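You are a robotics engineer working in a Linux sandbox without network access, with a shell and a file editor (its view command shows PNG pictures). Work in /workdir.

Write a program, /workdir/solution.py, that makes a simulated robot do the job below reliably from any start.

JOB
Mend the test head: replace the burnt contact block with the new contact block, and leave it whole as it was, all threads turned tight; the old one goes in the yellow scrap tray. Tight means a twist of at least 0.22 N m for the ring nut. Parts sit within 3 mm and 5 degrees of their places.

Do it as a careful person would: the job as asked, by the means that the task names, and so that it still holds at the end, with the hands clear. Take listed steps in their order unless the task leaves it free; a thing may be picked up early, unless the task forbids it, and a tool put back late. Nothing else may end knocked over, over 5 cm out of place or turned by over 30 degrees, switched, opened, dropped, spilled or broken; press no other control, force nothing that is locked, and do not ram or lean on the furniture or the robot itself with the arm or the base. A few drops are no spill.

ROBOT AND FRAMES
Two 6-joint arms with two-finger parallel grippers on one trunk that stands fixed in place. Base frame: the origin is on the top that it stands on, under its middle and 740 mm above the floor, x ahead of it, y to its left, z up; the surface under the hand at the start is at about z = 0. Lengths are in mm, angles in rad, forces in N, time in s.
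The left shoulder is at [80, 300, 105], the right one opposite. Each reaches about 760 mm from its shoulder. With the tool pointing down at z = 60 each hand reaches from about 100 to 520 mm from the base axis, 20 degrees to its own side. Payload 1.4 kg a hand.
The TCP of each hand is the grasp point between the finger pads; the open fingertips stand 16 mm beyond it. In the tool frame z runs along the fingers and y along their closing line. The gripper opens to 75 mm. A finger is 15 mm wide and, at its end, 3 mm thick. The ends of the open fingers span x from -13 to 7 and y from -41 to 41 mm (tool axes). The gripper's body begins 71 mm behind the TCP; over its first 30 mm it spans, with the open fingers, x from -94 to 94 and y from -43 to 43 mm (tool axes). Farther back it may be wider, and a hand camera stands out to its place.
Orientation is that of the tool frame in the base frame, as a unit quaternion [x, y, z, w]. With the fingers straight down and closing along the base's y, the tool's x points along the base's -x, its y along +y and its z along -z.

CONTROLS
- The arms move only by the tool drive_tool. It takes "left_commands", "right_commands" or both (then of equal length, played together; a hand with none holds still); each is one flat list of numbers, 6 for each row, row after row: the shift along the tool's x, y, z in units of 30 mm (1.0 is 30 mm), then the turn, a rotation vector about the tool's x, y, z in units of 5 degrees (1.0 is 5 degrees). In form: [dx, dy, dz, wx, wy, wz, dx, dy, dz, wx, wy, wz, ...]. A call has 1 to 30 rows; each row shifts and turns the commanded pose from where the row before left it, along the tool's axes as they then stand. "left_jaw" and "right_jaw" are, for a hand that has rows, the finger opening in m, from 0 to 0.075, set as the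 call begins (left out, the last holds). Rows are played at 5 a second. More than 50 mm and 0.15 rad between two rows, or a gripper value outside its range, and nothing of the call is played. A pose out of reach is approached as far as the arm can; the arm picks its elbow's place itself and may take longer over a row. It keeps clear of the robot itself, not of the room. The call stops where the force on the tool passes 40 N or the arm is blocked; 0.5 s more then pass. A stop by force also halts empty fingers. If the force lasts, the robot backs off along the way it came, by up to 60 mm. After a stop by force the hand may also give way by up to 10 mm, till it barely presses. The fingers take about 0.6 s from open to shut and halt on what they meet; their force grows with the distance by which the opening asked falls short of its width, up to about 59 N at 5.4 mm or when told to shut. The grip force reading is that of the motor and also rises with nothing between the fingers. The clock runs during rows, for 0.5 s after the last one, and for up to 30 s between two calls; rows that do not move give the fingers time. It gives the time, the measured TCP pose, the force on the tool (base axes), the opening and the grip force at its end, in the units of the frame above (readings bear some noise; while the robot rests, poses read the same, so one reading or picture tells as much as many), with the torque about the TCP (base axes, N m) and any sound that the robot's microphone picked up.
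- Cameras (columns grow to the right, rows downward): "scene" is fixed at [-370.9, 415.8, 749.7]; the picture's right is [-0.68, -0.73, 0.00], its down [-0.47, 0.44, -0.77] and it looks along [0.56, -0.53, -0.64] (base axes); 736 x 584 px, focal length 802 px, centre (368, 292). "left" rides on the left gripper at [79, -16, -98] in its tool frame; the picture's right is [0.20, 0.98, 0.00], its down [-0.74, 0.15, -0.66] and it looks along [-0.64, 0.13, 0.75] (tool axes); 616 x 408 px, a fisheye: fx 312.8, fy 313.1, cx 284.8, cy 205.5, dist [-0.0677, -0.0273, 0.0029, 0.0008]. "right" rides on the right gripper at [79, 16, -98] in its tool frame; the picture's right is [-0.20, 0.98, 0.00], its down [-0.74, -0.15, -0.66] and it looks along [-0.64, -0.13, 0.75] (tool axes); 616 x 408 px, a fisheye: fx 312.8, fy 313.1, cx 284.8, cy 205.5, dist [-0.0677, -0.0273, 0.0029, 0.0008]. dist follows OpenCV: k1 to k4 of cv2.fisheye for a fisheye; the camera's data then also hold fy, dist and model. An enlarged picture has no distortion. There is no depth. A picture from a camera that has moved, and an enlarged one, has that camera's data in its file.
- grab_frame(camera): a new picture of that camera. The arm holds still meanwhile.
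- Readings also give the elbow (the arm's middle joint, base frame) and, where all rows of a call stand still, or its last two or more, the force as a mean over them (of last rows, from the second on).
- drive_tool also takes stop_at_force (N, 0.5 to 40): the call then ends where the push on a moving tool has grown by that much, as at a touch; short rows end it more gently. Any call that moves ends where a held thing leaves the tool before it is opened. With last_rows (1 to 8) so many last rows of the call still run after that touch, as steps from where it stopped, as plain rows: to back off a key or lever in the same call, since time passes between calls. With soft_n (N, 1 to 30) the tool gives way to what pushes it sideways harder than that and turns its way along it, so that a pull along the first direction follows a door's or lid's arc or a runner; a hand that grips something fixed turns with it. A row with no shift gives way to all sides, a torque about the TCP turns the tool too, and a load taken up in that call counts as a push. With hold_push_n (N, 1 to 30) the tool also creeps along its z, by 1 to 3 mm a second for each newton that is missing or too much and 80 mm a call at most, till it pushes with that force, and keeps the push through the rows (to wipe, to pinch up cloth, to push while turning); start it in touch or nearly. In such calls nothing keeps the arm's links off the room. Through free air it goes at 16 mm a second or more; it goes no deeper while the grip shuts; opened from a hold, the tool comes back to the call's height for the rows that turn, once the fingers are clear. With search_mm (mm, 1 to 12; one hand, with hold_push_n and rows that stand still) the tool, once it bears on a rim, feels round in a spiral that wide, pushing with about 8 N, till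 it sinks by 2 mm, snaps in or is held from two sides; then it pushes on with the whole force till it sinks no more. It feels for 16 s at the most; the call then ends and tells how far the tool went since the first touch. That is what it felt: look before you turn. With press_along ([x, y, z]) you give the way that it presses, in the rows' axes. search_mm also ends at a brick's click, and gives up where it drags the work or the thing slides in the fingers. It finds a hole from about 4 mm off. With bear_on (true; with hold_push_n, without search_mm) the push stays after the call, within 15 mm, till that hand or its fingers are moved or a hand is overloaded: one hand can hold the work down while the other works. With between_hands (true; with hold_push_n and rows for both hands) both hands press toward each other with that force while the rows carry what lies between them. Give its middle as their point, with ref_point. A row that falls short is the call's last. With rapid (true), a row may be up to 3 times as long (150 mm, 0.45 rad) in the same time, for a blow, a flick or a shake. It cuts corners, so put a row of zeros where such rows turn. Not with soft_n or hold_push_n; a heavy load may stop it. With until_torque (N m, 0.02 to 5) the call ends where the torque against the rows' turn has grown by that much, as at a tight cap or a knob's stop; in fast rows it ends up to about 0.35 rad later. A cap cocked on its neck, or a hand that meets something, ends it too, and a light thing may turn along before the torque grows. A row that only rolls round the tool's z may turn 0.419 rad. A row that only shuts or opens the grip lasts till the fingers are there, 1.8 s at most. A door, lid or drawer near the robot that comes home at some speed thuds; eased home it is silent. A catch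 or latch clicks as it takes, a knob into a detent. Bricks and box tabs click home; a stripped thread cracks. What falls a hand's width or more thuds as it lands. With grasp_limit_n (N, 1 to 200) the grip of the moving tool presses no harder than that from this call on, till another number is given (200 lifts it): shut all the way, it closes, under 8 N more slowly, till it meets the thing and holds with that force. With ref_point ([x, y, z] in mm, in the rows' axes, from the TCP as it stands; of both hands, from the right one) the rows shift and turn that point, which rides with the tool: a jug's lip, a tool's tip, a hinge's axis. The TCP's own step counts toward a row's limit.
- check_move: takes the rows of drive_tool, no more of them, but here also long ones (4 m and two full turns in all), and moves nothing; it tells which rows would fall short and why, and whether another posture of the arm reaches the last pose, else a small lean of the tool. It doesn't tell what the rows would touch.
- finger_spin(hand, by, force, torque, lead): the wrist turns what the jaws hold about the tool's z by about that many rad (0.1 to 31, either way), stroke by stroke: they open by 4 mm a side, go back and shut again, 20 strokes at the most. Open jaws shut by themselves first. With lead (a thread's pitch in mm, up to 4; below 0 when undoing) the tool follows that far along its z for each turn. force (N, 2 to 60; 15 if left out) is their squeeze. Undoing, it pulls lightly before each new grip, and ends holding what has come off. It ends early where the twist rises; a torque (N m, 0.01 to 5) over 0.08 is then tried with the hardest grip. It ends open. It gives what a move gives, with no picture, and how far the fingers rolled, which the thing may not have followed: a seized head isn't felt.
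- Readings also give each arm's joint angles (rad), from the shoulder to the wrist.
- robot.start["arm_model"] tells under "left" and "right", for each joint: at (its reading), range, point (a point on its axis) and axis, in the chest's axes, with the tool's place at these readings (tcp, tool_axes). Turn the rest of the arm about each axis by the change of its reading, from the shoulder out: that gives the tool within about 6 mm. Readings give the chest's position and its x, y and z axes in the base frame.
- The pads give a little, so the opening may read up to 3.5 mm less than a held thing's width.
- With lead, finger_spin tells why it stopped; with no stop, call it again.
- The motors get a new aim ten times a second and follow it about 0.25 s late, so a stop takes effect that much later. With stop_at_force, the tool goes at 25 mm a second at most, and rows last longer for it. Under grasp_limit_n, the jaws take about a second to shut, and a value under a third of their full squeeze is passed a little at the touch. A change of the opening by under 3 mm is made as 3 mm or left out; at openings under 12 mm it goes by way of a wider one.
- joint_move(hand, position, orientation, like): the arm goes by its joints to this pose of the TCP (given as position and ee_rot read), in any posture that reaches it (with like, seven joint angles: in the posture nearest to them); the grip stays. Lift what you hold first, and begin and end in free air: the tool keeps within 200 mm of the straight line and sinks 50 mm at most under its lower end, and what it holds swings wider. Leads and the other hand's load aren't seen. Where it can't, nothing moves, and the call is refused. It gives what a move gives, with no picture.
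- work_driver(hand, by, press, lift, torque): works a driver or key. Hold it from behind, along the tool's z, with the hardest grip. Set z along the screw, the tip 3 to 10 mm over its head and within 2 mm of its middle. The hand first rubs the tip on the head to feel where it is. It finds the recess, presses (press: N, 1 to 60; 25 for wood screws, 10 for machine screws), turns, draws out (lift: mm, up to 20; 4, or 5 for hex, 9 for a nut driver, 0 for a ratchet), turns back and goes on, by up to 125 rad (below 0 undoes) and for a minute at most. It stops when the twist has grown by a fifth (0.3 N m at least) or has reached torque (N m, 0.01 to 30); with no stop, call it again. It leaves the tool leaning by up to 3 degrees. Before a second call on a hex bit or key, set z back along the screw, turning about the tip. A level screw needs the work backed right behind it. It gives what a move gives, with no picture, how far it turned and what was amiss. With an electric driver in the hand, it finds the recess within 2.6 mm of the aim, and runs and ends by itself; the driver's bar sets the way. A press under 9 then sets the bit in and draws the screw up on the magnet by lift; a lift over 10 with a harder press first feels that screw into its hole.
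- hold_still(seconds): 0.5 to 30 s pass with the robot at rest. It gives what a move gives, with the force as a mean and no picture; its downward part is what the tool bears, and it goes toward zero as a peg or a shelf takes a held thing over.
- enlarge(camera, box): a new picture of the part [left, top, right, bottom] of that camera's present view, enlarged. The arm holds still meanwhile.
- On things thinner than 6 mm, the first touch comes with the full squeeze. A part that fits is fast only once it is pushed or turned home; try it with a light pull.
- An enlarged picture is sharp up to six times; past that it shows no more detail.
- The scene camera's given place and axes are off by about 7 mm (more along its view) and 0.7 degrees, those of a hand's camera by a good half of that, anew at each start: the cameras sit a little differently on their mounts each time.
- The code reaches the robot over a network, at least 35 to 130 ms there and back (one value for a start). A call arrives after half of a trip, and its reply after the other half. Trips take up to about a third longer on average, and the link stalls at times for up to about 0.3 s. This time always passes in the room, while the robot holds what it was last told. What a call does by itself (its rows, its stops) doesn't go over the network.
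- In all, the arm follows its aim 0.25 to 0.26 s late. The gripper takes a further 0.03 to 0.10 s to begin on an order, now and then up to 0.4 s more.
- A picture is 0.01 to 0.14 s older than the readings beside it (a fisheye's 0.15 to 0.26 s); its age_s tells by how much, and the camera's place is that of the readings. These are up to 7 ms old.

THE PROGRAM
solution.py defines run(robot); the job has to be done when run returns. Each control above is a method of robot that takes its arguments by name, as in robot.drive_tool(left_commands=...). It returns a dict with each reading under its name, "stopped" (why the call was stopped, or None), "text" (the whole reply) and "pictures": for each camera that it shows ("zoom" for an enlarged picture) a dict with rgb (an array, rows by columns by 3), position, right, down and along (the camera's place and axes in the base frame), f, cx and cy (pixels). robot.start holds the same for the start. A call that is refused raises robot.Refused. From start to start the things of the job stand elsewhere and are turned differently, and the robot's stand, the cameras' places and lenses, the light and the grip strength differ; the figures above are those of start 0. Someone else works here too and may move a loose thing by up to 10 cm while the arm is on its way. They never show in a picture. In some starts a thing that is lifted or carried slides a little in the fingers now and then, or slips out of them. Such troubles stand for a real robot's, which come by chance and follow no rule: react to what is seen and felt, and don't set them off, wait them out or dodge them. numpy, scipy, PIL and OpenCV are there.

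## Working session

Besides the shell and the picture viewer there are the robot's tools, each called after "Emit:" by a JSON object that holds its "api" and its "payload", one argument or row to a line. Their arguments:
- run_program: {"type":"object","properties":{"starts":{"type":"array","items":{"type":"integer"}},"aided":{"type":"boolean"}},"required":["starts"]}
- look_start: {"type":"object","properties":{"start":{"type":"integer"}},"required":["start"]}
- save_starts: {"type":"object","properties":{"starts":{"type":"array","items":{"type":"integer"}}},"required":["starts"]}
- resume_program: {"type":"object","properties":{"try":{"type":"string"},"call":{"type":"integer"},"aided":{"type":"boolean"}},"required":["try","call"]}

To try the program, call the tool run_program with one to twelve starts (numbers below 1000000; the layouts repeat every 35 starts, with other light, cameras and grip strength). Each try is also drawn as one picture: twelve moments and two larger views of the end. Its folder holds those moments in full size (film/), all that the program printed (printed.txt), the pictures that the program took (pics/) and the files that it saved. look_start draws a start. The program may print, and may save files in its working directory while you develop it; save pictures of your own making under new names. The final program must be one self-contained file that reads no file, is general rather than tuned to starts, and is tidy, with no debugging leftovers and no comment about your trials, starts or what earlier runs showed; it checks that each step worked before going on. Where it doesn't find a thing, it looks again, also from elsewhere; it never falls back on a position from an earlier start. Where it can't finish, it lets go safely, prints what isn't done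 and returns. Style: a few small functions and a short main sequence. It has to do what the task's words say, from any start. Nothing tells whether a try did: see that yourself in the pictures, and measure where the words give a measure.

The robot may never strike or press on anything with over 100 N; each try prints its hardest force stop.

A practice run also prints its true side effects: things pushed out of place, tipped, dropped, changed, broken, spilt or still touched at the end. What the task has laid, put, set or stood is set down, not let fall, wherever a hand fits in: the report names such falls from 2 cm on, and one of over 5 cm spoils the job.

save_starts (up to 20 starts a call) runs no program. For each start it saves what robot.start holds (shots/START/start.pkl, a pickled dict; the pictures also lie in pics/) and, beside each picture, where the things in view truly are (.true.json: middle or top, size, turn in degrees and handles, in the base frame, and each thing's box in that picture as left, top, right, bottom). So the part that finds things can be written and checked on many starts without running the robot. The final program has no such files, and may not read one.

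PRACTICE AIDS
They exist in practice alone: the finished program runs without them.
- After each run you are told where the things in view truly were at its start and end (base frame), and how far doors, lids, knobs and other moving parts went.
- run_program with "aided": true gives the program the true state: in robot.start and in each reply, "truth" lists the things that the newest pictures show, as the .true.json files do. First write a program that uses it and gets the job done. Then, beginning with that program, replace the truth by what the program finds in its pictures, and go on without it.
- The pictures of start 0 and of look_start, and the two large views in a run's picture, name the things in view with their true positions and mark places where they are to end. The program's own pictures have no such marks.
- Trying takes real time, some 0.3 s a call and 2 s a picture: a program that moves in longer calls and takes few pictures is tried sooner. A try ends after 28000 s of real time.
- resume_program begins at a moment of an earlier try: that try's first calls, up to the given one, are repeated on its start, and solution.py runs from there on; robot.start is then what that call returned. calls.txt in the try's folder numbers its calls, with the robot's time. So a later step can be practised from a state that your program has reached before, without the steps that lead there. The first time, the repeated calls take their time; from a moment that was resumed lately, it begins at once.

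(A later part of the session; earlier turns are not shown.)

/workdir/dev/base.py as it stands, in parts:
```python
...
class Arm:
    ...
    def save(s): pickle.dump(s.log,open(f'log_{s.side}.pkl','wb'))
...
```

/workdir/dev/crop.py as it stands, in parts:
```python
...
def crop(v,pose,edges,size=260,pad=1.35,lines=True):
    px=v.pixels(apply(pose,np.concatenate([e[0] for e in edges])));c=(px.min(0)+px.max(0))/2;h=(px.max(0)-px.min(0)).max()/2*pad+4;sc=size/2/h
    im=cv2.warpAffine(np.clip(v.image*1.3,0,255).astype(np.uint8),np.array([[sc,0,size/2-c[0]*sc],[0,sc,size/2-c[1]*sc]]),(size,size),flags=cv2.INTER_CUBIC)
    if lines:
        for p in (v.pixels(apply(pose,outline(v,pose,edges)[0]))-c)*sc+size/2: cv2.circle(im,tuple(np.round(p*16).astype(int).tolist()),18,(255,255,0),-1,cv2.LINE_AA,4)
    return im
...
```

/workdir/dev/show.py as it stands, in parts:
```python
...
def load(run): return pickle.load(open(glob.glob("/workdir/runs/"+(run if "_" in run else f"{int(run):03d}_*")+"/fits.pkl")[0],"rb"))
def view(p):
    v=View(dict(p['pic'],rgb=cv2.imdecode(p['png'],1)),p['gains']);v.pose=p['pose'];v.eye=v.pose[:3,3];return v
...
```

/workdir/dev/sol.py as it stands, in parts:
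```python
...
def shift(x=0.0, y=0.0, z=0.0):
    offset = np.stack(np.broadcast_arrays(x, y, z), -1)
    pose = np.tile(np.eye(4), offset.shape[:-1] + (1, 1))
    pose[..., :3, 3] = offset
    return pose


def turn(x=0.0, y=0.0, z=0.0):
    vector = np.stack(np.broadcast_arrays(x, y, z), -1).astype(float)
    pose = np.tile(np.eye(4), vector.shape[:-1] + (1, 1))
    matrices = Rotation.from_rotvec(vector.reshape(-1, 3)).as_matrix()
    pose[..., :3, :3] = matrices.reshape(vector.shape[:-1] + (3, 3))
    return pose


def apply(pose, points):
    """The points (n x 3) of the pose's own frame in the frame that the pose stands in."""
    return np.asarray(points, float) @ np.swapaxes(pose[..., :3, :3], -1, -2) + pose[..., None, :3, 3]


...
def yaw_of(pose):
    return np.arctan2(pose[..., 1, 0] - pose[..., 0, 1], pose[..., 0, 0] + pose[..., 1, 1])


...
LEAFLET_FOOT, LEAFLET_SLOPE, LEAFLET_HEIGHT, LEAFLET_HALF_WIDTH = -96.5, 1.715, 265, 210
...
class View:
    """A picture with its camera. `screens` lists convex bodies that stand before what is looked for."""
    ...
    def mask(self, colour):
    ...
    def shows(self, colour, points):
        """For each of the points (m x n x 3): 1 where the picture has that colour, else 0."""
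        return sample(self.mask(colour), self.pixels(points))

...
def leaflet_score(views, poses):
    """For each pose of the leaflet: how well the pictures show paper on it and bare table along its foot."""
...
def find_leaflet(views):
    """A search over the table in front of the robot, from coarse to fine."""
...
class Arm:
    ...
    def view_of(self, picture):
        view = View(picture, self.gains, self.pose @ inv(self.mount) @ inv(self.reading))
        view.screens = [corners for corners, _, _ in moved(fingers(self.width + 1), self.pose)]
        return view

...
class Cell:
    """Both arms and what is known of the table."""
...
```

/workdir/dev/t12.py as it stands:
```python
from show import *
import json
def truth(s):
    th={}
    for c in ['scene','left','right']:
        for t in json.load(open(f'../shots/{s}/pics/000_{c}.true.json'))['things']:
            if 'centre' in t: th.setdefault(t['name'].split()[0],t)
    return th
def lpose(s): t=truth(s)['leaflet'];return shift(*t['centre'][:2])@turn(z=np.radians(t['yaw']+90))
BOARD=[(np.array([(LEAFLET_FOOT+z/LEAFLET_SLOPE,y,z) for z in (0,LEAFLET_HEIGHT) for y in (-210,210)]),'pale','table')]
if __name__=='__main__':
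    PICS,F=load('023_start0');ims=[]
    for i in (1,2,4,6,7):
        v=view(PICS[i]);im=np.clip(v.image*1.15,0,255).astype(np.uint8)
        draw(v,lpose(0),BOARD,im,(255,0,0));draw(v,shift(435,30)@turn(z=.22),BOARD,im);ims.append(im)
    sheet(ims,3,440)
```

Emit:
{"api": "run_program", "payload": {
  "starts": [49,54,55,57,58,61,63,66,37,68,35,36]
}}

```text
start 49: the program ran to its end; ended at 516 s after 392 calls; force stops 0; side effects: none; picture: runs/035_start49/film.png
truly, at the start (base frame, mm): new contact block middle [228.0, 354.0, 10.0], turned 156.0 degrees; dust hood middle [175.0, 100.0, 66.0], turned -90.0 degrees; nest plate middle [455.0, -340.0, 9.0], turned -95.0 degrees; antistatic pad middle [155.0, 320.0, 4.0], turned -90.0 degrees; yellow scrap tray middle [218.0, -176.0, 11.0], turned -81.0 degrees; leaflet middle [467.0, 108.0, 133.0], turned -72.0 degrees
truly, at the end (base frame, mm): dust hood middle [174.0, 101.0, 66.0], turned -87.0 degrees; ring nut middle [175.0, 100.0, 53.0], turned 15.0 degrees; burnt contact block middle [220.0, -175.0, 14.0], turned 158.0 degrees; yellow scrap tray top [218.0, -176.0, 4.0], turned -81.0 degrees; antistatic pad middle [155.0, 320.0, 4.0], turned -90.0 degrees; nest plate middle [455.0, -340.0, 9.0], turned -95.0 degrees; yellow scrap tray middle [218.0, -176.0, 11.0], turned -81.0 degrees; leaflet middle [467.0, 108.0, 133.0], turned -72.0 degrees
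Trying again: no way was found for the left arm.
Trying again: the ring nut has left the fingers.
The test head is mended.

start 54: the program ran to its end; ended at 496 s after 372 calls; force stops 0; side effects: none; picture: runs/035_start54/film.png
truly, at the start (base frame, mm): new contact block middle [273.0, 301.0, 10.0], turned 125.0 degrees; dust hood middle [175.0, 100.0, 66.0], turned -90.0 degrees; yellow scrap tray top [221.0, -163.0, 4.0], turned -69.0 degrees; nest plate middle [455.0, -340.0, 9.0], turned -95.0 degrees; antistatic pad middle [155.0, 320.0, 4.0], turned -90.0 degrees; leaflet middle [462.0, 171.0, 133.0], turned -92.0 degrees; yellow scrap tray middle [221.0, -163.0, 11.0], turned -69.0 degrees
truly, at the end (base frame, mm): dust hood middle [175.0, 100.0, 66.0], turned -95.0 degrees; antistatic pad middle [155.0, 320.0, 4.0], turned -90.0 degrees; nest plate middle [455.0, -340.0, 9.0], turned -95.0 degrees; yellow scrap tray middle [221.0, -163.0, 11.0], turned -69.0 degrees; leaflet middle [462.0, 171.0, 133.0], turned -92.0 degrees
Trying again: no way was found for the right arm.
The test head is mended.

start 55: the program ran to its end; ended at 433 s after 334 calls; force stops 0; side effects: none; picture: runs/035_start55/film.png
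truly, at the start (base frame, mm): new contact block middle [310.0, 76.0, 10.0], turned 0.0 degrees; dust hood middle [175.0, 100.0, 66.0], turned -90.0 degrees; yellow scrap tray top [154.0, -175.0, 4.0], turned -76.0 degrees; nest plate middle [455.0, -340.0, 9.0], turned -95.0 degrees; antistatic pad middle [155.0, 320.0, 4.0], turned -90.0 degrees; leaflet middle [484.0, 128.0, 133.0], turned -86.0 degrees; yellow scrap tray middle [154.0, -175.0, 11.0], turned -76.0 degrees
truly, at the end (base frame, mm): dust hood middle [175.0, 101.0, 66.0], turned -89.0 degrees; ring nut middle [175.0, 100.0, 53.0], turned -175.0 degrees; burnt contact block middle [152.0, -175.0, 14.0], turned 103.0 degrees; yellow scrap tray top [154.0, -175.0, 4.0], turned -76.0 degrees; antistatic pad middle [155.0, 320.0, 4.0], turned -90.0 degrees; nest plate middle [455.0, -340.0, 9.0], turned -95.0 degrees; yellow scrap tray middle [154.0, -175.0, 11.0], turned -76.0 degrees; leaflet middle [484.0, 128.0, 133.0], turned -86.0 degrees
The test head is mended.

start 57: the program ran to its end; ended at 494 s after 361 calls; force stops 0; side effects: none; picture: runs/035_start57/film.png
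truly, at the start (base frame, mm): new contact block middle [233.0, 141.0, 10.0], turned -15.0 degrees; dust hood middle [175.0, -100.0, 66.0], turned -90.0 degrees; yellow scrap tray top [238.0, -269.0, 4.0], turned -84.0 degrees; yellow scrap tray middle [238.0, -269.0, 11.0], turned -84.0 degrees; leaflet middle [444.0, -151.0, 133.0], turned -89.0 degrees; nest plate middle [455.0, -540.0, 9.0], turned -95.0 degrees; antistatic pad middle [155.0, 120.0, 4.0], turned -90.0 degrees
truly, at the end (base frame, mm): new contact block middle [175.0, -100.0, 54.0], turned -90.0 degrees; guide plate middle [175.0, -100.0, 62.0], turned -90.0 degrees; dust hood middle [173.0, -101.0, 66.0], turned -90.0 degrees; ring nut middle [175.0, -100.0, 53.0], turned -166.0 degrees; burnt contact block middle [237.0, -268.0, 14.0], turned 157.0 degrees; yellow scrap tray top [238.0, -269.0, 4.0], turned -84.0 degrees; yellow scrap tray middle [238.0, -269.0, 11.0], turned -84.0 degrees; nest plate middle [455.0, -540.0, 9.0], turned -95.0 degrees; leaflet middle [444.0, -151.0, 133.0], turned -89.0 degrees; antistatic pad middle [155.0, 120.0, 4.0], turned -90.0 degrees
Trying again: the guide plate has left the fingers.
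The test head is mended.

start 58: the program ran to its end; ended at 515 s after 379 calls; force stops 0; side effects: none; picture: runs/035_start58/film.png
truly, at the start (base frame, mm): new contact block middle [195.0, 350.0, 10.0], turned 39.0 degrees; dust hood middle [175.0, 200.0, 66.0], turned -90.0 degrees; yellow scrap tray top [159.0, 11.0, 4.0], turned -62.0 degrees; leaflet middle [403.0, 300.0, 133.0], turned -76.0 degrees; nest plate middle [455.0, -240.0, 9.0], turned -95.0 degrees; antistatic pad middle [155.0, 420.0, 4.0], turned -90.0 degrees; yellow scrap tray middle [159.0, 11.0, 11.0], turned -62.0 degrees
truly, at the end (base frame, mm): dust hood middle [173.0, 200.0, 66.0], turned -89.0 degrees; ring nut middle [175.0, 200.0, 53.0], turned -19.0 degrees; burnt contact block middle [159.0, 12.0, 14.0], turned -2.0 degrees; yellow scrap tray top [159.0, 11.0, 4.0], turned -62.0 degrees; antistatic pad middle [155.0, 420.0, 4.0], turned -90.0 degrees; leaflet middle [403.0, 300.0, 133.0], turned -76.0 degrees; nest plate middle [455.0, -240.0, 9.0], turned -95.0 degrees
Trying again: the fingers did not close on the ring nut.
The test head is mended.

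start 61: the program ran to its end; ended at 525 s after 387 calls; force stops 0; side effects: none; picture: runs/035_start61/film.png
truly, at the start (base frame, mm): new contact block middle [280.0, 70.0, 10.0], turned -150.0 degrees; dust hood middle [175.0, 50.0, 66.0], turned -90.0 degrees; nest plate middle [455.0, -390.0, 9.0], turned -95.0 degrees; antistatic pad middle [155.0, 270.0, 4.0], turned -90.0 degrees; yellow scrap tray middle [171.0, -193.0, 11.0], turned -100.0 degrees; leaflet middle [481.0, -25.0, 133.0], turned -84.0 degrees
truly, at the end (base frame, mm): dust hood middle [176.0, 50.0, 66.0], turned -90.0 degrees; ring nut middle [175.0, 50.0, 53.0], turned 105.0 degrees; burnt contact block middle [171.0, -194.0, 14.0], turned 175.0 degrees; yellow scrap tray top [171.0, -193.0, 4.0], turned -100.0 degrees; antistatic pad middle [155.0, 270.0, 4.0], turned -90.0 degrees; nest plate middle [455.0, -390.0, 9.0], turned -95.0 degrees; yellow scrap tray middle [171.0, -193.0, 11.0], turned -100.0 degrees; leaflet middle [481.0, -25.0, 133.0], turned -84.0 degrees
The test head is mended.

start 63: the program ran to its end; ended at 505 s after 349 calls; force stops 0; side effects: none; picture: runs/035_start63/film.png
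truly, at the start (base frame, mm): new contact block middle [278.0, 185.0, 10.0], turned 92.0 degrees; dust hood middle [175.0, 0.0, 66.0], turned -90.0 degrees; yellow scrap tray top [191.0, -249.0, 4.0], turned -105.0 degrees; nest plate middle [455.0, -440.0, 9.0], turned -95.0 degrees; leaflet middle [482.0, -82.0, 133.0], turned -83.0 degrees; yellow scrap tray middle [191.0, -249.0, 11.0], turned -105.0 degrees; antistatic pad middle [155.0, 220.0, 4.0], turned -90.0 degrees
truly, at the end (base frame, mm): dust hood middle [176.0, 2.0, 66.0], turned -90.0 degrees; ring nut middle [175.0, 0.0, 53.0], turned -78.0 degrees; burnt contact block middle [195.0, -249.0, 14.0], turned -107.0 degrees; yellow scrap tray top [191.0, -249.0, 4.0], turned -105.0 degrees; yellow scrap tray middle [191.0, -249.0, 11.0], turned -105.0 degrees; nest plate middle [455.0, -440.0, 9.0], turned -95.0 degrees; antistatic pad middle [155.0, 220.0, 4.0], turned -90.0 degrees; leaflet middle [482.0, -82.0, 133.0], turned -83.0 degrees
The test head is mended.

start 66: the program ran to its end; ended at 524 s after 401 calls; force stops 0; side effects: none; picture: runs/035_start66/film.png
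truly, at the start (base frame, mm): new contact block middle [287.0, 139.0, 10.0], turned -26.0 degrees; dust hood middle [175.0, 100.0, 66.0], turned -90.0 degrees; yellow scrap tray top [204.0, -176.0, 4.0], turned -119.0 degrees; nest plate middle [455.0, -340.0, 9.0], turned -95.0 degrees; antistatic pad middle [155.0, 320.0, 4.0], turned -90.0 degrees; yellow scrap tray middle [204.0, -176.0, 11.0], turned -119.0 degrees; leaflet middle [489.0, 55.0, 133.0], turned -77.0 degrees
truly, at the end (base frame, mm): dust hood middle [175.0, 102.0, 66.0], turned -90.0 degrees; ring nut middle [175.0, 100.0, 53.0], turned -40.0 degrees; burnt contact block middle [205.0, -176.0, 14.0], turned -29.0 degrees; yellow scrap tray top [203.0, -176.0, 4.0], turned -119.0 degrees; antistatic pad middle [155.0, 320.0, 4.0], turned -90.0 degrees; nest plate middle [455.0, -340.0, 9.0], turned -95.0 degrees; yellow scrap tray middle [203.0, -176.0, 11.0], turned -119.0 degrees; leaflet middle [489.0, 55.0, 133.0], turned -77.0 degrees
Trying again: the ring nut has left the fingers.
Trying again: no way was found for the left arm.
The test head is mended.

start 37: the program ran to its end; ended at 517 s after 390 calls; force stops 0; side effects: none; picture: runs/035_start37/film.png
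truly, at the start (base frame, mm): new contact block middle [255.0, 145.0, 18.0], turned -82.0 degrees; dust hood middle [175.0, 0.0, 66.0], turned -90.0 degrees; yellow scrap tray top [206.0, -208.0, 4.0], turned -64.0 degrees; antistatic pad middle [240.0, 176.0, 4.0], turned -116.0 degrees; nest plate middle [455.0, -440.0, 9.0], turned -95.0 degrees; yellow scrap tray middle [206.0, -208.0, 11.0], turned -64.0 degrees; leaflet middle [495.0, 28.0, 133.0], turned -77.0 degrees
truly, at the end (base frame, mm): dust hood middle [176.0, 1.0, 66.0], turned -88.0 degrees; ring nut middle [175.0, 0.0, 53.0], turned -3.0 degrees; burnt contact block middle [215.0, -207.0, 14.0], turned -94.0 degrees; yellow scrap tray top [206.0, -208.0, 4.0], turned -64.0 degrees; nest plate middle [455.0, -440.0, 9.0], turned -95.0 degrees; yellow scrap tray middle [206.0, -208.0, 11.0], turned -64.0 degrees; antistatic pad middle [240.0, 176.0, 4.0], turned -116.0 degrees
Trying again: the ring nut has left the fingers.
The test head is mended.

start 68: the program ran to its end; ended at 523 s after 379 calls; force stops 0; side effects: none; picture: runs/035_start68/film.png
truly, at the start (base frame, mm): new contact block middle [9.0, 174.0, 18.0], turned 6.0 degrees; dust hood middle [125.0, 50.0, 66.0], turned -90.0 degrees; yellow scrap tray top [133.0, -136.0, 4.0], turned -90.0 degrees; nest plate middle [405.0, -390.0, 9.0], turned -95.0 degrees; leaflet middle [441.0, 39.0, 133.0], turned -72.0 degrees; yellow scrap tray middle [133.0, -136.0, 11.0], turned -90.0 degrees
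truly, at the end (base frame, mm): dust hood middle [127.0, 51.0, 66.0], turned -90.0 degrees; ring nut middle [125.0, 50.0, 53.0], turned 5.0 degrees; burnt contact block middle [136.0, -133.0, 14.0], turned -61.0 degrees; yellow scrap tray top [133.0, -136.0, 4.0], turned -90.0 degrees; nest plate middle [405.0, -390.0, 9.0], turned -95.0 degrees; yellow scrap tray middle [133.0, -136.0, 11.0], turned -90.0 degrees; antistatic pad middle [-23.0, 151.0, 4.0], turned -123.0 degrees; leaflet middle [441.0, 39.0, 133.0], turned -72.0 degrees
The test head is mended.

start 35: the program ran to its end; ended at 600 s after 465 calls; force stops 0; side effects: none; picture: runs/035_start35/film.png
truly, at the start (base frame, mm): new contact block middle [186.0, 132.0, 10.0], turned 36.0 degrees; dust hood middle [125.0, -50.0, 66.0], turned -90.0 degrees; yellow scrap tray top [261.0, -320.0, 4.0], turned -129.0 degrees; yellow scrap tray middle [261.0, -320.0, 11.0], turned -129.0 degrees; nest plate middle [405.0, -490.0, 9.0], turned -96.0 degrees; leaflet middle [413.0, 54.0, 133.0], turned -78.0 degrees; antistatic pad middle [105.0, 170.0, 4.0], turned -90.0 degrees
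truly, at the end (base frame, mm): new contact block middle [125.0, -50.0, 54.0], turned -90.0 degrees; guide plate middle [125.0, -51.0, 62.0], turned -89.0 degrees; dust hood middle [124.0, -51.0, 66.0], turned -92.0 degrees; ring nut middle [125.0, -50.0, 53.0], turned -115.0 degrees; burnt contact block middle [261.0, -313.0, 14.0], turned 110.0 degrees; yellow scrap tray top [261.0, -320.0, 4.0], turned -129.0 degrees; yellow scrap tray middle [261.0, -320.0, 11.0], turned -129.0 degrees; nest plate middle [405.0, -490.0, 9.0], turned -96.0 degrees; antistatic pad middle [105.0, 170.0, 4.0], turned -90.0 degrees; leaflet middle [403.0, 57.0, 133.0], turned -75.0 degrees
Trying again: the fingers did not close on the guide plate.
The test head is mended.

start 36: the program ran to its end; ended at 488 s after 342 calls; force stops 0; side effects: none; picture: runs/035_start36/film.png
truly, at the start (base frame, mm): new contact block middle [22.0, 117.0, 10.0], turned -91.0 degrees; dust hood middle [175.0, 50.0, 66.0], turned -90.0 degrees; yellow scrap tray top [106.0, -156.0, 4.0], turned -104.0 degrees; nest plate middle [455.0, -390.0, 9.0], turned -95.0 degrees; antistatic pad middle [155.0, 270.0, 4.0], turned -90.0 degrees; leaflet middle [471.0, -22.0, 133.0], turned -79.0 degrees; yellow scrap tray middle [106.0, -156.0, 11.0], turned -104.0 degrees
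truly, at the end (base frame, mm): dust hood middle [174.0, 52.0, 66.0], turned -90.0 degrees; ring nut middle [175.0, 50.0, 53.0], turned 106.0 degrees; burnt contact block middle [105.0, -158.0, 14.0], turned -71.0 degrees; yellow scrap tray top [106.0, -156.0, 4.0], turned -104.0 degrees; antistatic pad middle [155.0, 270.0, 4.0], turned -90.0 degrees; nest plate middle [455.0, -390.0, 9.0], turned -95.0 degrees; yellow scrap tray middle [106.0, -156.0, 11.0], turned -104.0 degrees
The test head is mended.
```

```bash
cd /workdir/runs; ls 035_start35 035_start35/film | head -40; head -30 035_start35/calls.txt | cut -c1-220
```

```text
035_start35:
calls.txt
film
film.png
pics
printed.txt
solution.py

035_start35/film:
00_0s.png
01_21s.png
02_56s.png
03_80s.png
04_105s.png
05_148s.png
06_185s.png
07_263s.png
08_329s.png
09_407s.png
10_561s.png
11_600s.png
1 2.1 s drive_tool
2 3.7 s drive_tool
3 3.8 s check_move
4 6.6 s drive_tool
5 7.6 s hold_still
6 7.7 s enlarge
7 8.8 s hold_still
8 8.9 s grab_frame
9 9.1 s check_move
10 11.6 s drive_tool
11 12.7 s hold_still
12 12.7 s enlarge
13 13.9 s hold_still
14 13.9 s grab_frame
15 14.0 s grab_frame
16 15.4 s check_move
17 20.6 s drive_tool
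18 21.8 s hold_still
19 21.8 s grab_frame
20 23.1 s drive_tool
21 23.7 s check_move
22 23.9 s check_move
23 28.3 s drive_tool
24 29.4 s hold_still
25 29.4 s grab_frame
26 29.6 s check_move
27 30.8 s drive_tool
28 31.5 s drive_tool
29 32.3 s drive_tool
30 33.8 s drive_tool
```

View /workdir/runs/035_start35/film.png

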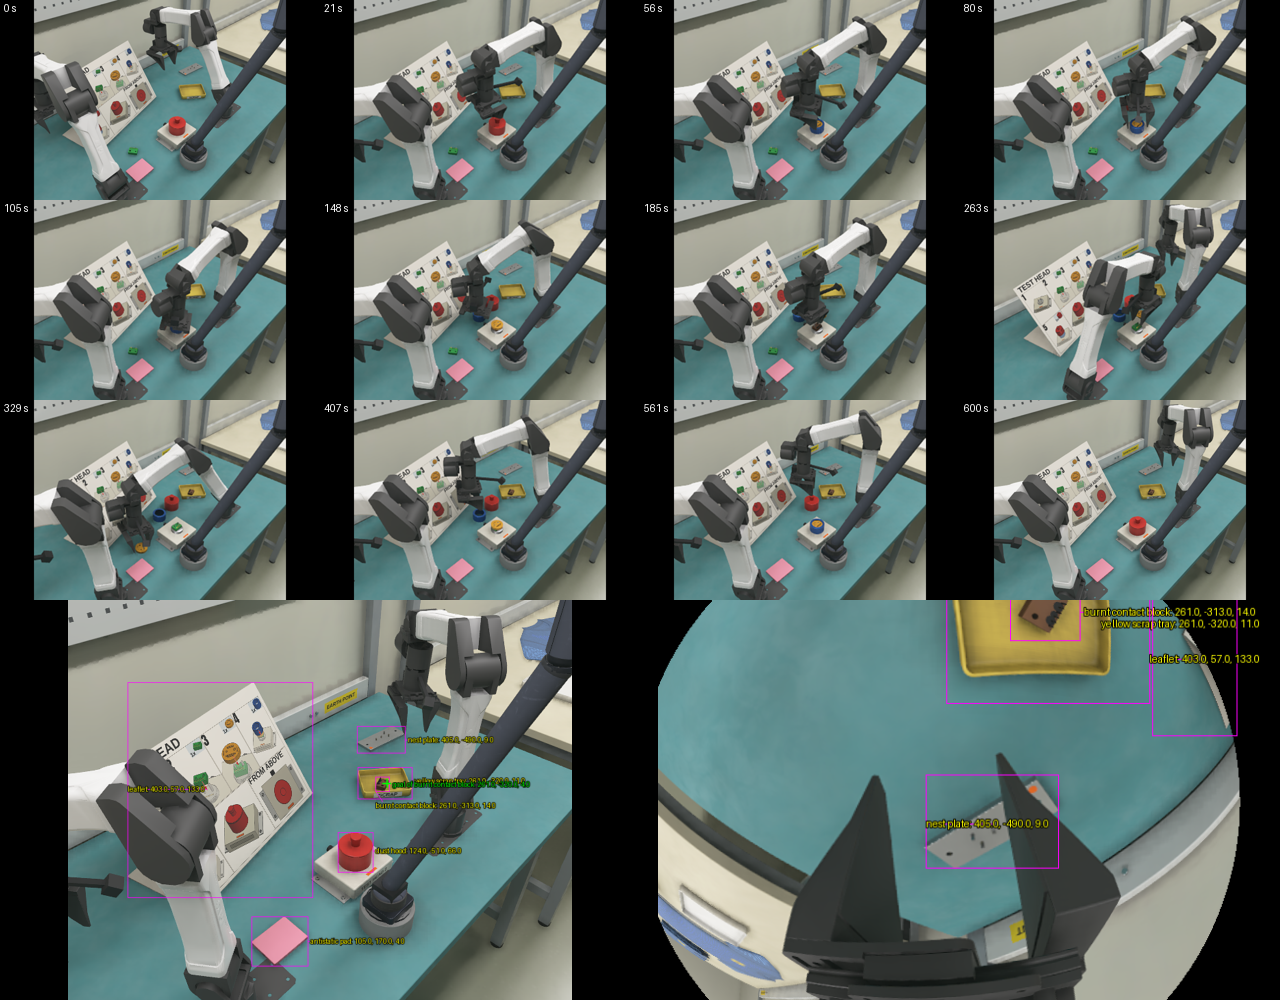

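```bash
cd /workdir/runs/035_start35; ls pics | head -8; python3 -c "
from PIL import Image
import glob
fs=sorted(glob.glob('film/*'))
ims=[Image.open(f).convert('RGB') for f in fs]
print(ims[0].size)
W,H=ims[0].size
box=(int(W*.05),int(H*.15),int(W*.55),int(H*.85))
sel=[ims[i].crop(box) for i in (0,1,2,7,11)]
w,h=sel[0].size
o=Image.new('RGB',(w*3,h*2))
for i,s in enumerate(sel): o.paste(s,((i%3)*w,(i//3)*h))
o.save('/workdir/dev/m.png');print(o.size)
"; cat /workdir/dev/t7.py | head -40
```

```text
000_left.json
000_left.png
000_right.json
000_right.png
000_scene.json
000_scene.png
007_zoom.json
007_zoom.png
(640, 400)
(960, 560)
"""offline planning test with true poses"""
from sol import *
from t12 import truth
import pickle,json,sys,time
np.set_printoptions(precision=0,suppress=True,linewidth=170)
class R: pass
Arm.can_follow=lambda s,p:s.clearance(np.array(subdivided(p,10,.1)),hand_balls(54,s.outward)).min()>-2
def drive(s,rows,**k):
    for r in rows: s.reading=stepped(s.reading,r*ROW_UNITS)
    s.resting=False
Arm.drive=drive
def setup(s):
    r=R();r.start=d=pickle.load(open(f'../shots/{s}/start.pkl','rb'));th=truth(s)
    cell=Cell(r);V=[View(d['pictures']['scene'],cell.scene_gains)]+[a.view_of(d['pictures'][a.side]) for a in cell.arms]
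    P=lambda n,z=0:shift(*th[n]['centre'][:2],z)@turn(z=np.radians(th[n]['yaw']+90))
    cell.leaflet=find_leaflet(V);cell.put_head(P('dust'))
    for v in V: cell.note_table(v)
    for a in cell.arms: back_away(cell,a)
    for a in cell.arms: cell.rest(a)
    cell.leaflet=P('leaflet');cell.tray.pose=P('yellow')@turn(z=np.pi/2);cell.new_block.pose=P('new',th['new']['centre'][2]-10)
    return cell
if __name__=='__main__':
  for s in map(int,sys.argv[1:]) if sys.argv[1:] else range(35):
    o=f'{s}';t0=time.time()
    try:
        cell=setup(s)
        for part in (cell.hood,cell.nut,cell.plate,cell.old_block,cell.new_block):
            goals=None
            if part is cell.old_block: goals=in_tray(cell)
            if part is cell.new_block: goals=on_seat(cell,part);o+=f' @{part.pose[:2,3]}'
            a,h=choose_grasp(cell,part,goals)
            c=hand_costs(cell,a,part,part.pose,h[None])[0]
            o+=f' |{a.side[0]} {np.degrees(yaw_of(h@DOWN)):.0f} t{np.degrees(tilt_of(h@DOWN)):.0f} c{c:.1f}'
            if goals is not None: o+=f'>{delivery_costs(cell,a,part,goals,h).min():.1f}'
            if part is cell.nut: r0=a.reading;a.reading=part.pose@h;o+=f' {np.diff(np.degrees(stroke_range(cell,a)))}';a.reading=r0
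            if part in cell.stack: cell.stack.remove(part);part.pose=None
    except Trouble as t: o+=f' TROUBLE {t}'
    print(o,f'{time.time()-t0:.0f}s',flush=True)
```

View /workdir/dev/m.png

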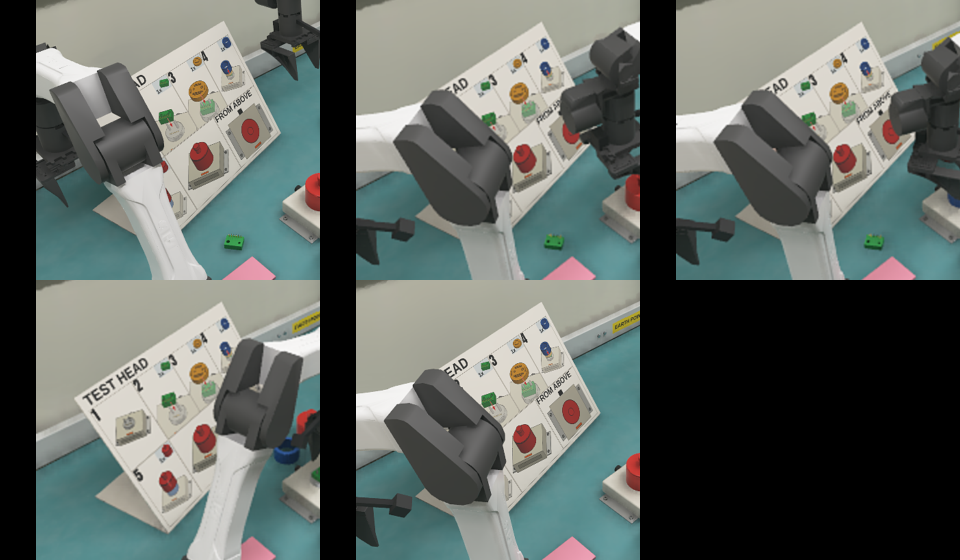

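Emit:
{"api": "save_starts", "payload": {
  "starts": [35,70,105,140,36,37,38,39,40,41,42,43,44,45,46,47,48,50,51,52]
}}

```text
shots/35: start.pkl, pics/000_scene.true.json, pics/000_right.true.json, pics/000_left.true.json
shots/70: start.pkl, pics/000_scene.true.json, pics/000_right.true.json, pics/000_left.true.json
shots/105: start.pkl, pics/000_scene.true.json, pics/000_right.true.json, pics/000_left.true.json
shots/140: start.pkl, pics/000_scene.true.json, pics/000_right.true.json, pics/000_left.true.json
shots/36: start.pkl, pics/000_scene.true.json, pics/000_right.true.json, pics/000_left.true.json
shots/37: start.pkl, pics/000_scene.true.json, pics/000_right.true.json, pics/000_left.true.json
shots/38: start.pkl, pics/000_scene.true.json, pics/000_right.true.json, pics/000_left.true.json
shots/39: start.pkl, pics/000_scene.true.json, pics/000_right.true.json, pics/000_left.true.json
shots/40: start.pkl, pics/000_scene.true.json, pics/000_right.true.json, pics/000_left.true.json
shots/41: start.pkl, pics/000_scene.true.json, pics/000_right.true.json, pics/000_left.true.json
shots/42: start.pkl, pics/000_scene.true.json, pics/000_right.true.json, pics/000_left.true.json
shots/43: start.pkl, pics/000_scene.true.json, pics/000_right.true.json, pics/000_left.true.json
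shots/44: start.pkl, pics/000_scene.true.json, pics/000_right.true.json, pics/000_left.true.json
shots/45: start.pkl, pics/000_scene.true.json, pics/000_right.true.json, pics/000_left.true.json
start 46: the simulator could not run this start; take another
shots/47: start.pkl, pics/000_scene.true.json, pics/000_right.true.json, pics/000_left.true.json
shots/48: start.pkl, pics/000_scene.true.json, pics/000_right.true.json, pics/000_left.true.json
shots/50: start.pkl, pics/000_scene.true.json, pics/000_right.true.json, pics/000_left.true.json
shots/51: start.pkl, pics/000_scene.true.json, pics/000_right.true.json, pics/000_left.true.json
shots/52: start.pkl, pics/000_scene.true.json, pics/000_right.true.json, pics/000_left.true.json
```

```bash
cd /workdir/dev; cat > t22.py <<'E'
from sol import *
from t12 import truth
import pickle,sys,glob
np.set_printoptions(precision=0,suppress=True,linewidth=170)
class R: pass
for s in sorted(int(p.split('/')[-1]) for p in glob.glob('../shots/*')):
    r=R();r.start=d=pickle.load(open(f'../shots/{s}/start.pkl','rb'));th=truth(s)
    cell=Cell(r);V=[View(d['pictures']['scene'],cell.scene_gains)]+[a.view_of(d['pictures'][a.side]) for a in cell.arms]
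    L=shift(*th['leaflet']['centre'][:2],0)@turn(z=np.radians(th['leaflet']['yaw']+90))
    E=find_leaflet(V);e=inv(L)@E
    o=''
    for a in cell.arms:
        t,m=(inv(L)@a.pose)[:3,3],(inv(E)@a.pose)[:2,3]
        if abs(t[1])<400: o+=f' {a.side} true{t} est{m}'
    print(s,e[:2,3],f'{np.degrees(yaw_of(e)):.0f}',o)
E
python3 t22.py
```

```text
0 [ 17. -28.] 1  left true[ 34. 244. 109.] est[ 20. 272.] right true[ -87. -340.  120.] est[-107. -311.]
1 [ 9. -2.] -2  left true[-12. 327. 119.] est[-32. 328.] right true[-124. -255.  124.] est[-125. -257.]
2 [-1. -5.] -0  left true[-124.  304.  122.] est[-125.  309.] right true[-170. -293.  123.] est[-166. -289.]
3 [  1. -14.] 1  left true[-123.  208.  141.] est[-121.  224.] right true[   3. -378.  120.] est[  -3. -364.]
4 [-5. -1.] 0  left true[-120.  107.  128.] est[-114.  109.]
5 [ 4. -3.] 0  left true[-136.  212.  118.] est[-139.  215.] right true[  19. -359.  121.] est[  15. -357.]
6 [10. 15.] 5  left true[-169.  213.  147.] est[-163.  211.] right true[  74. -336.  123.] est[  35. -356.]
7 [-5.  8.] -2  left true[-135.  229.  107.] est[-139.  215.] right true[ -52. -358.  121.] est[ -32. -368.]
8 [18. 37.] -1  right true[-107.   47.  122.] est[-125.    7.]
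9 [-10.   6.] 2  left true[-150.  188.  148.] est[-134.  186.] right true[ -16. -396.  121.] est[ -17. -402.]
10 [ 6. 17.] 0  left true[-171.  237.  116.] est[-176.  221.] right true[ -16. -334.  121.] est[ -23. -351.]
11 [ 4. 22.] -4  left true[-152.  287.  117.] est[-176.  252.] right true[   0. -289.  126.] est[  21. -310.]
12 [20. -5.] -1  left true[-137.   46.  149.] est[-158.   48.]
13 [ 6. 17.] 0  left true[-47. 300. 115.] est[-51. 284.] right true[ -77. -291.  120.] est[ -86. -307.]
14 [9. 2.] 0  left true[-93. 228. 118.] est[-101.  227.] right true[-191. -363.  120.] est[-202. -363.]
15 [-0.  0.] 1  left true[-141.  167.  116.] est[-137.  169.]
16 [-10.   2.] 2  right true[-140. -166.  126.] est[-136. -164.]
17 [5. 8.] 1  left true[-157.  192.  128.] est[-160.  186.] right true[  58. -368.  124.] est[  49. -376.]
18 [ 17. -14.] 1  left true[-28. 314. 113.] est[-42. 328.] right true[-150. -266.  120.] est[-170. -250.]
19 [3. 9.] 1  left true[-161.  119.  126.] est[-162.  113.]
20 [11. -1.] 2  left true[-168.  180.  132.] est[-173.  187.]
21 [-1.  4.] -0  right true[-172. -136.  125.] est[-171. -141.]
22 [ 1. 16.] -1  right true[-142. -143.  127.] est[-140. -161.]
23 [16. 35.] -1  left true[-116.  -29.  135.] est[-130.  -67.]
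24 [-3.  7.] -1  right true[-163.   32.  126.] est[-160.   22.]
25 [-12.  -9.] -2  left true[-103.  180.  124.] est[-99. 184.] right true[-157. -334.  122.] est[-131. -331.]
26 [9. 2.] -0  left true[-51. 328. 114.] est[-61. 326.] right true[-111. -261.  120.] est[-119. -263.]
27 [ 8. -1.] -3  left true[-176.  383.  120.] est[-204.  374.] right true[-131. -214.  126.] est[-128. -220.]
28 [ 8. -1.] -0  left true[-37. 385. 115.] est[-46. 387.] right true[-110. -202.  120.] est[-117. -201.]
29 [-6. -7.] 1  right true[-117.   -1.  124.] est[-112.    7.]
30 [18.  0.] 1  left true[-108.  203.  121.] est[-123.  205.] right true[  84. -364.  122.] est[  61. -365.]
31 [ 4. 12.] -0  left true[-125.  277.  132.] est[-131.  264.] right true[-169. -321.  121.] est[-170. -334.]
32 [0. 1.] 2  left true[-155.  243.  130.] est[-144.  248.] right true[-157. -357.  124.] est[-173. -351.]
33 [-1. -1.] 3  left true[ 35. 262. 120.] est[ 49. 261.] right true[-145. -305.  124.] est[-158. -297.]
34 [-9.  5.] 2  left true[-141.   29.  139.] est[-131.   29.]
35 [ 154. -126.] -46  left true[ 39. 241. 119.] est[-346.  170.] right true[ -87. -340.  121.] est[ -12. -322.]
36 [  7. -10.] -3  left true[-12. 327. 119.] est[-37. 335.] right true[-124. -255.  124.] est[-119. -252.]
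37 [-7. 35.] 1  left true[-124.  304.  122.] est[-113.  271.] right true[-170. -293.  123.] est[-166. -326.]
38 [-20.  -8.] -0  left true[-123.  208.  141.] est[-105.  215.] right true[   3. -378.  121.] est[  25. -370.]
39 [  4. -16.] 0  left true[-120.  107.  127.] est[-123.  124.]
40 [-10.   9.] 2  left true[-136.  212.  118.] est[-117.  208.] right true[  19. -359.  121.] est[  13. -370.]
41 [3. 5.] 2  left true[-169.  212.  147.] est[-163.  214.] right true[  74. -336.  123.] est[  57. -345.]
42 [-3. -6.] -2  left true[-135.  228.  107.] est[-141.  229.] right true[ -53. -358.  121.] est[ -35. -353.]
43 [7. 6.] -0  right true[-107.   47.  122.] est[-114.   42.]
44 [ 6. -8.] -1  left true[-150.  189.  148.] est[-158.  195.] right true[ -16. -396.  121.] est[ -17. -388.]
45 [5. 1.] 1  left true[-171.  237.  116.] est[-171.  240.] right true[ -16. -335.  121.] est[ -29. -335.]
47 [-9.  3.] 3  left true[-137.   47.  149.] est[-125.   51.]
48 [10.  9.] 0  left true[-47. 300. 115.] est[-56. 292.] right true[ -77. -291.  121.] est[ -90. -299.]
50 [12. -4.] -0  left true[-140.  167.  116.] est[-152.  171.]
51 [14. 11.] 3  right true[-140. -166.  126.] est[-164. -169.]
52 [ 9. -7.] 1  left true[-156.  192.  128.] est[-163.  201.] right true[  58. -368.  123.] est[  46. -362.]
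70 [ 10. -11.] 1  left true[ 34. 244. 112.] est[ 27. 255.] right true[ -87. -340.  120.] est[-101. -327.]
105 [ 10. -11.] 2  left true[ 32. 244. 112.] est[ 30. 255.] right true[ -87. -340.  120.] est[-107. -325.]
140 [16. -5.] -1  left true[ 40. 244. 120.] est[ 21. 249.] right true[ -87. -340.  121.] est[-100. -336.]
```

```bash
cd /workdir/dev; cat > t23.py <<'E'
from sol import *
from t12 import truth
import pickle,sys
from PIL import Image
class R: pass
s=int(sys.argv[1])
r=R();r.start=d=pickle.load(open(f'../shots/{s}/start.pkl','rb'));th=truth(s)
cell=Cell(r);V=[View(d['pictures']['scene'],cell.scene_gains)]+[a.view_of(d['pictures'][a.side]) for a in cell.arms]
L=shift(*th['leaflet']['centre'][:2],0)@turn(z=np.radians(th['leaflet']['yaw']+90));E=find_leaflet(V)
print(cell.scene_gains,[a.gains for a in cell.arms])
for v in V: print(leaflet_score([v],np.array([L,E])))
o=Image.new('RGB',(1260,640))
for i,v in enumerate(V):
    o.paste(Image.fromarray(np.clip(v.image,0,255).astype(np.uint8)).resize((420,320)),(i*420,0))
    m=np.stack([v.mask('pale'),v.mask('table'),v.mask('dark')],-1)*255
    o.paste(Image.fromarray(m.astype(np.uint8)).resize((420,320)),(i*420,320))
o.save('m.png')
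E
python3 t23.py 35
```

```text
[0.793369  0.7989212 0.778951 ] [array([0.94155866, 0.94946206, 0.9412217 ], dtype=float32), array([1.0036608, 0.9816984, 0.9608107], dtype=float32)]
[39.077927 21.901754]
[ 1.7188476 10.75254  ]
[ 4.3 20.4]
```

View /workdir/dev/m.png

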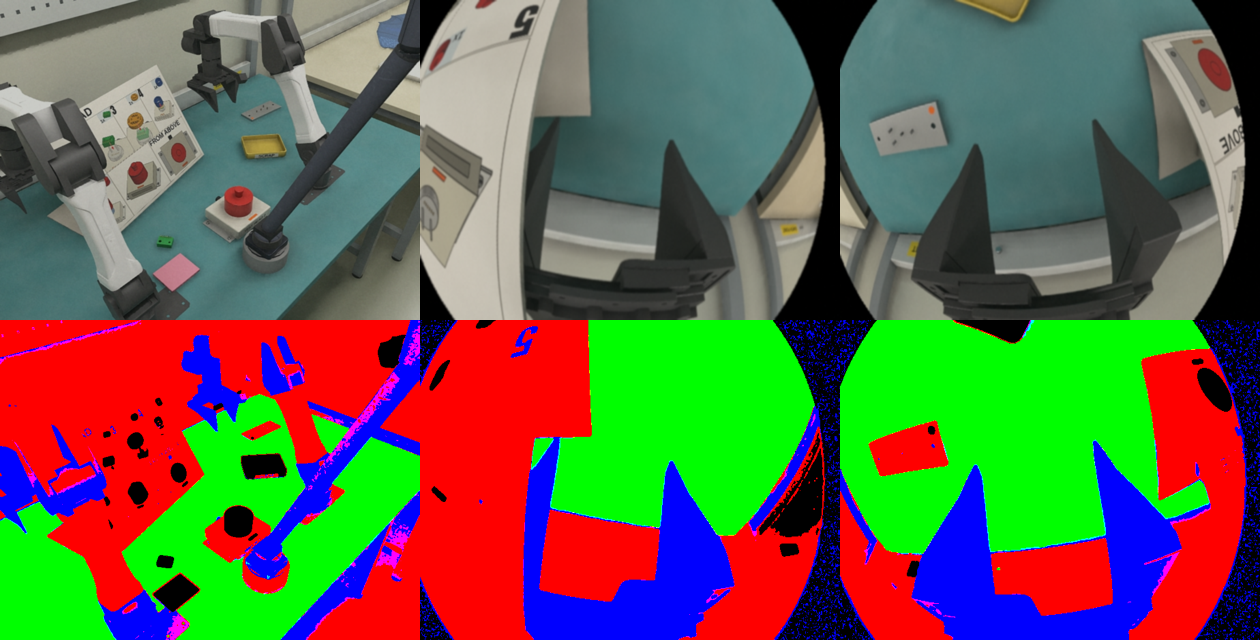

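```bash
cd /workdir/dev; cat > t24.py <<'E'
from sol import *
import sol
from t12 import truth
import pickle,sys,glob
np.set_printoptions(precision=0,suppress=True,linewidth=170)
class R: pass
def score(views,poses,w):
    across = np.linspace(-1, 1, 15) * (LEAFLET_HALF_WIDTH - 12)
    paper = [(LEAFLET_FOOT + z / LEAFLET_SLOPE, y, z) for z in (8, 25, 70, 150, 240) for y in across]
    beside = [(LEAFLET_FOOT + z / LEAFLET_SLOPE, side * (LEAFLET_HALF_WIDTH + 15), z) for z in (10, 30, 50, 70, 90) for side in (-1, 1)]
    table = beside + [(LEAFLET_FOOT - gap, y, 0) for gap in (8, 25) for y in across]
    paper, table = apply(poses, paper), apply(poses, table)
    return sum(k*((view.shows('pale', paper) * .3 - view.shows('table', paper)).sum(1) + (view.shows('table', table) * .6).sum(1)) for view,k in zip(views,w))
def find(views,w1,w2):
    best = np.array([450.0, 0, 0])
    for span, counts,w in (((160, 450, .5), (17, 31, 11),w1), ((30, 45, .1), (13, 13, 11),w2)):
        grid = np.meshgrid(*[np.linspace(-s, s, n) for s, n in zip(span, counts)])
        x, y, yaw = (best + np.stack(grid, -1).reshape(-1, 3)).T
        number = np.argmax(score(views, shift(x, y) @ turn(z=yaw),w))
        best = np.array([x[number], y[number], yaw[number]])
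    return shift(*best[:2]) @ turn(z=best[2])
res={}
ss=sorted(int(p.split('/')[-1]) for p in glob.glob('../shots/*') if glob.glob(p+'/start.pkl'))
for s in ss:
    r=R();r.start=d=pickle.load(open(f'../shots/{s}/start.pkl','rb'));th=truth(s)
    cell=Cell(r);V=[View(d['pictures']['scene'],cell.scene_gains)]+[a.view_of(d['pictures'][a.side]) for a in cell.arms]
    L=shift(*th['leaflet']['centre'][:2],0)@turn(z=np.radians(th['leaflet']['yaw']+90))
    for name,(w1,w2) in dict(a=((1,1,1),(1,1,1)),b=((1,0,0),(1,1,1)),c=((1,.3,.3),(1,1,1)),d=((1,.3,.3),(1,.3,.3)),e=((1,0,0),(1,0,0)),f=((1,.5,.5),(1,.5,.5))).items():
        e=inv(L)@find(V,w1,w2)
        c=apply(e,[(-96,210,0),(-96,-210,0)])-[(-96,210,0),(-96,-210,0)]
        res.setdefault(name,[]).append((abs(c[:,0]).max(),abs(c[:,1]).max()))
for k,v in res.items():
    v=np.array(v);print(k,np.median(v,0),np.sort(v[:,0])[-5:],np.sort(v[:,1])[-5:],[ss[i] for i in np.argsort(-v.max(1))[:4]])
E
python3 t24.py
```

```text
a [12.  6.] [ 22.  24.  26.  28. 336.] [ 30.  33.  37.  39. 122.] [35, 8, 23, 37]
b [12.  6.] [21. 21. 24. 26. 28.] [20. 29. 33. 37. 92.] [4, 23, 37, 0]
c [12.  6.] [21. 22. 24. 26. 28.] [18. 29. 33. 37. 39.] [8, 23, 37, 0]
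d [12.  8.] [26. 26. 28. 28. 37.] [24. 24. 30. 32. 33.] [34, 37, 42, 0]
e [12. 12.] [28. 31. 32. 36. 38.] [30. 32. 39. 70. 89.] [4, 105, 23, 37]
f [11.  8.] [23. 24. 26. 26. 28.] [19. 28. 32. 33. 37.] [23, 37, 42, 0]
```

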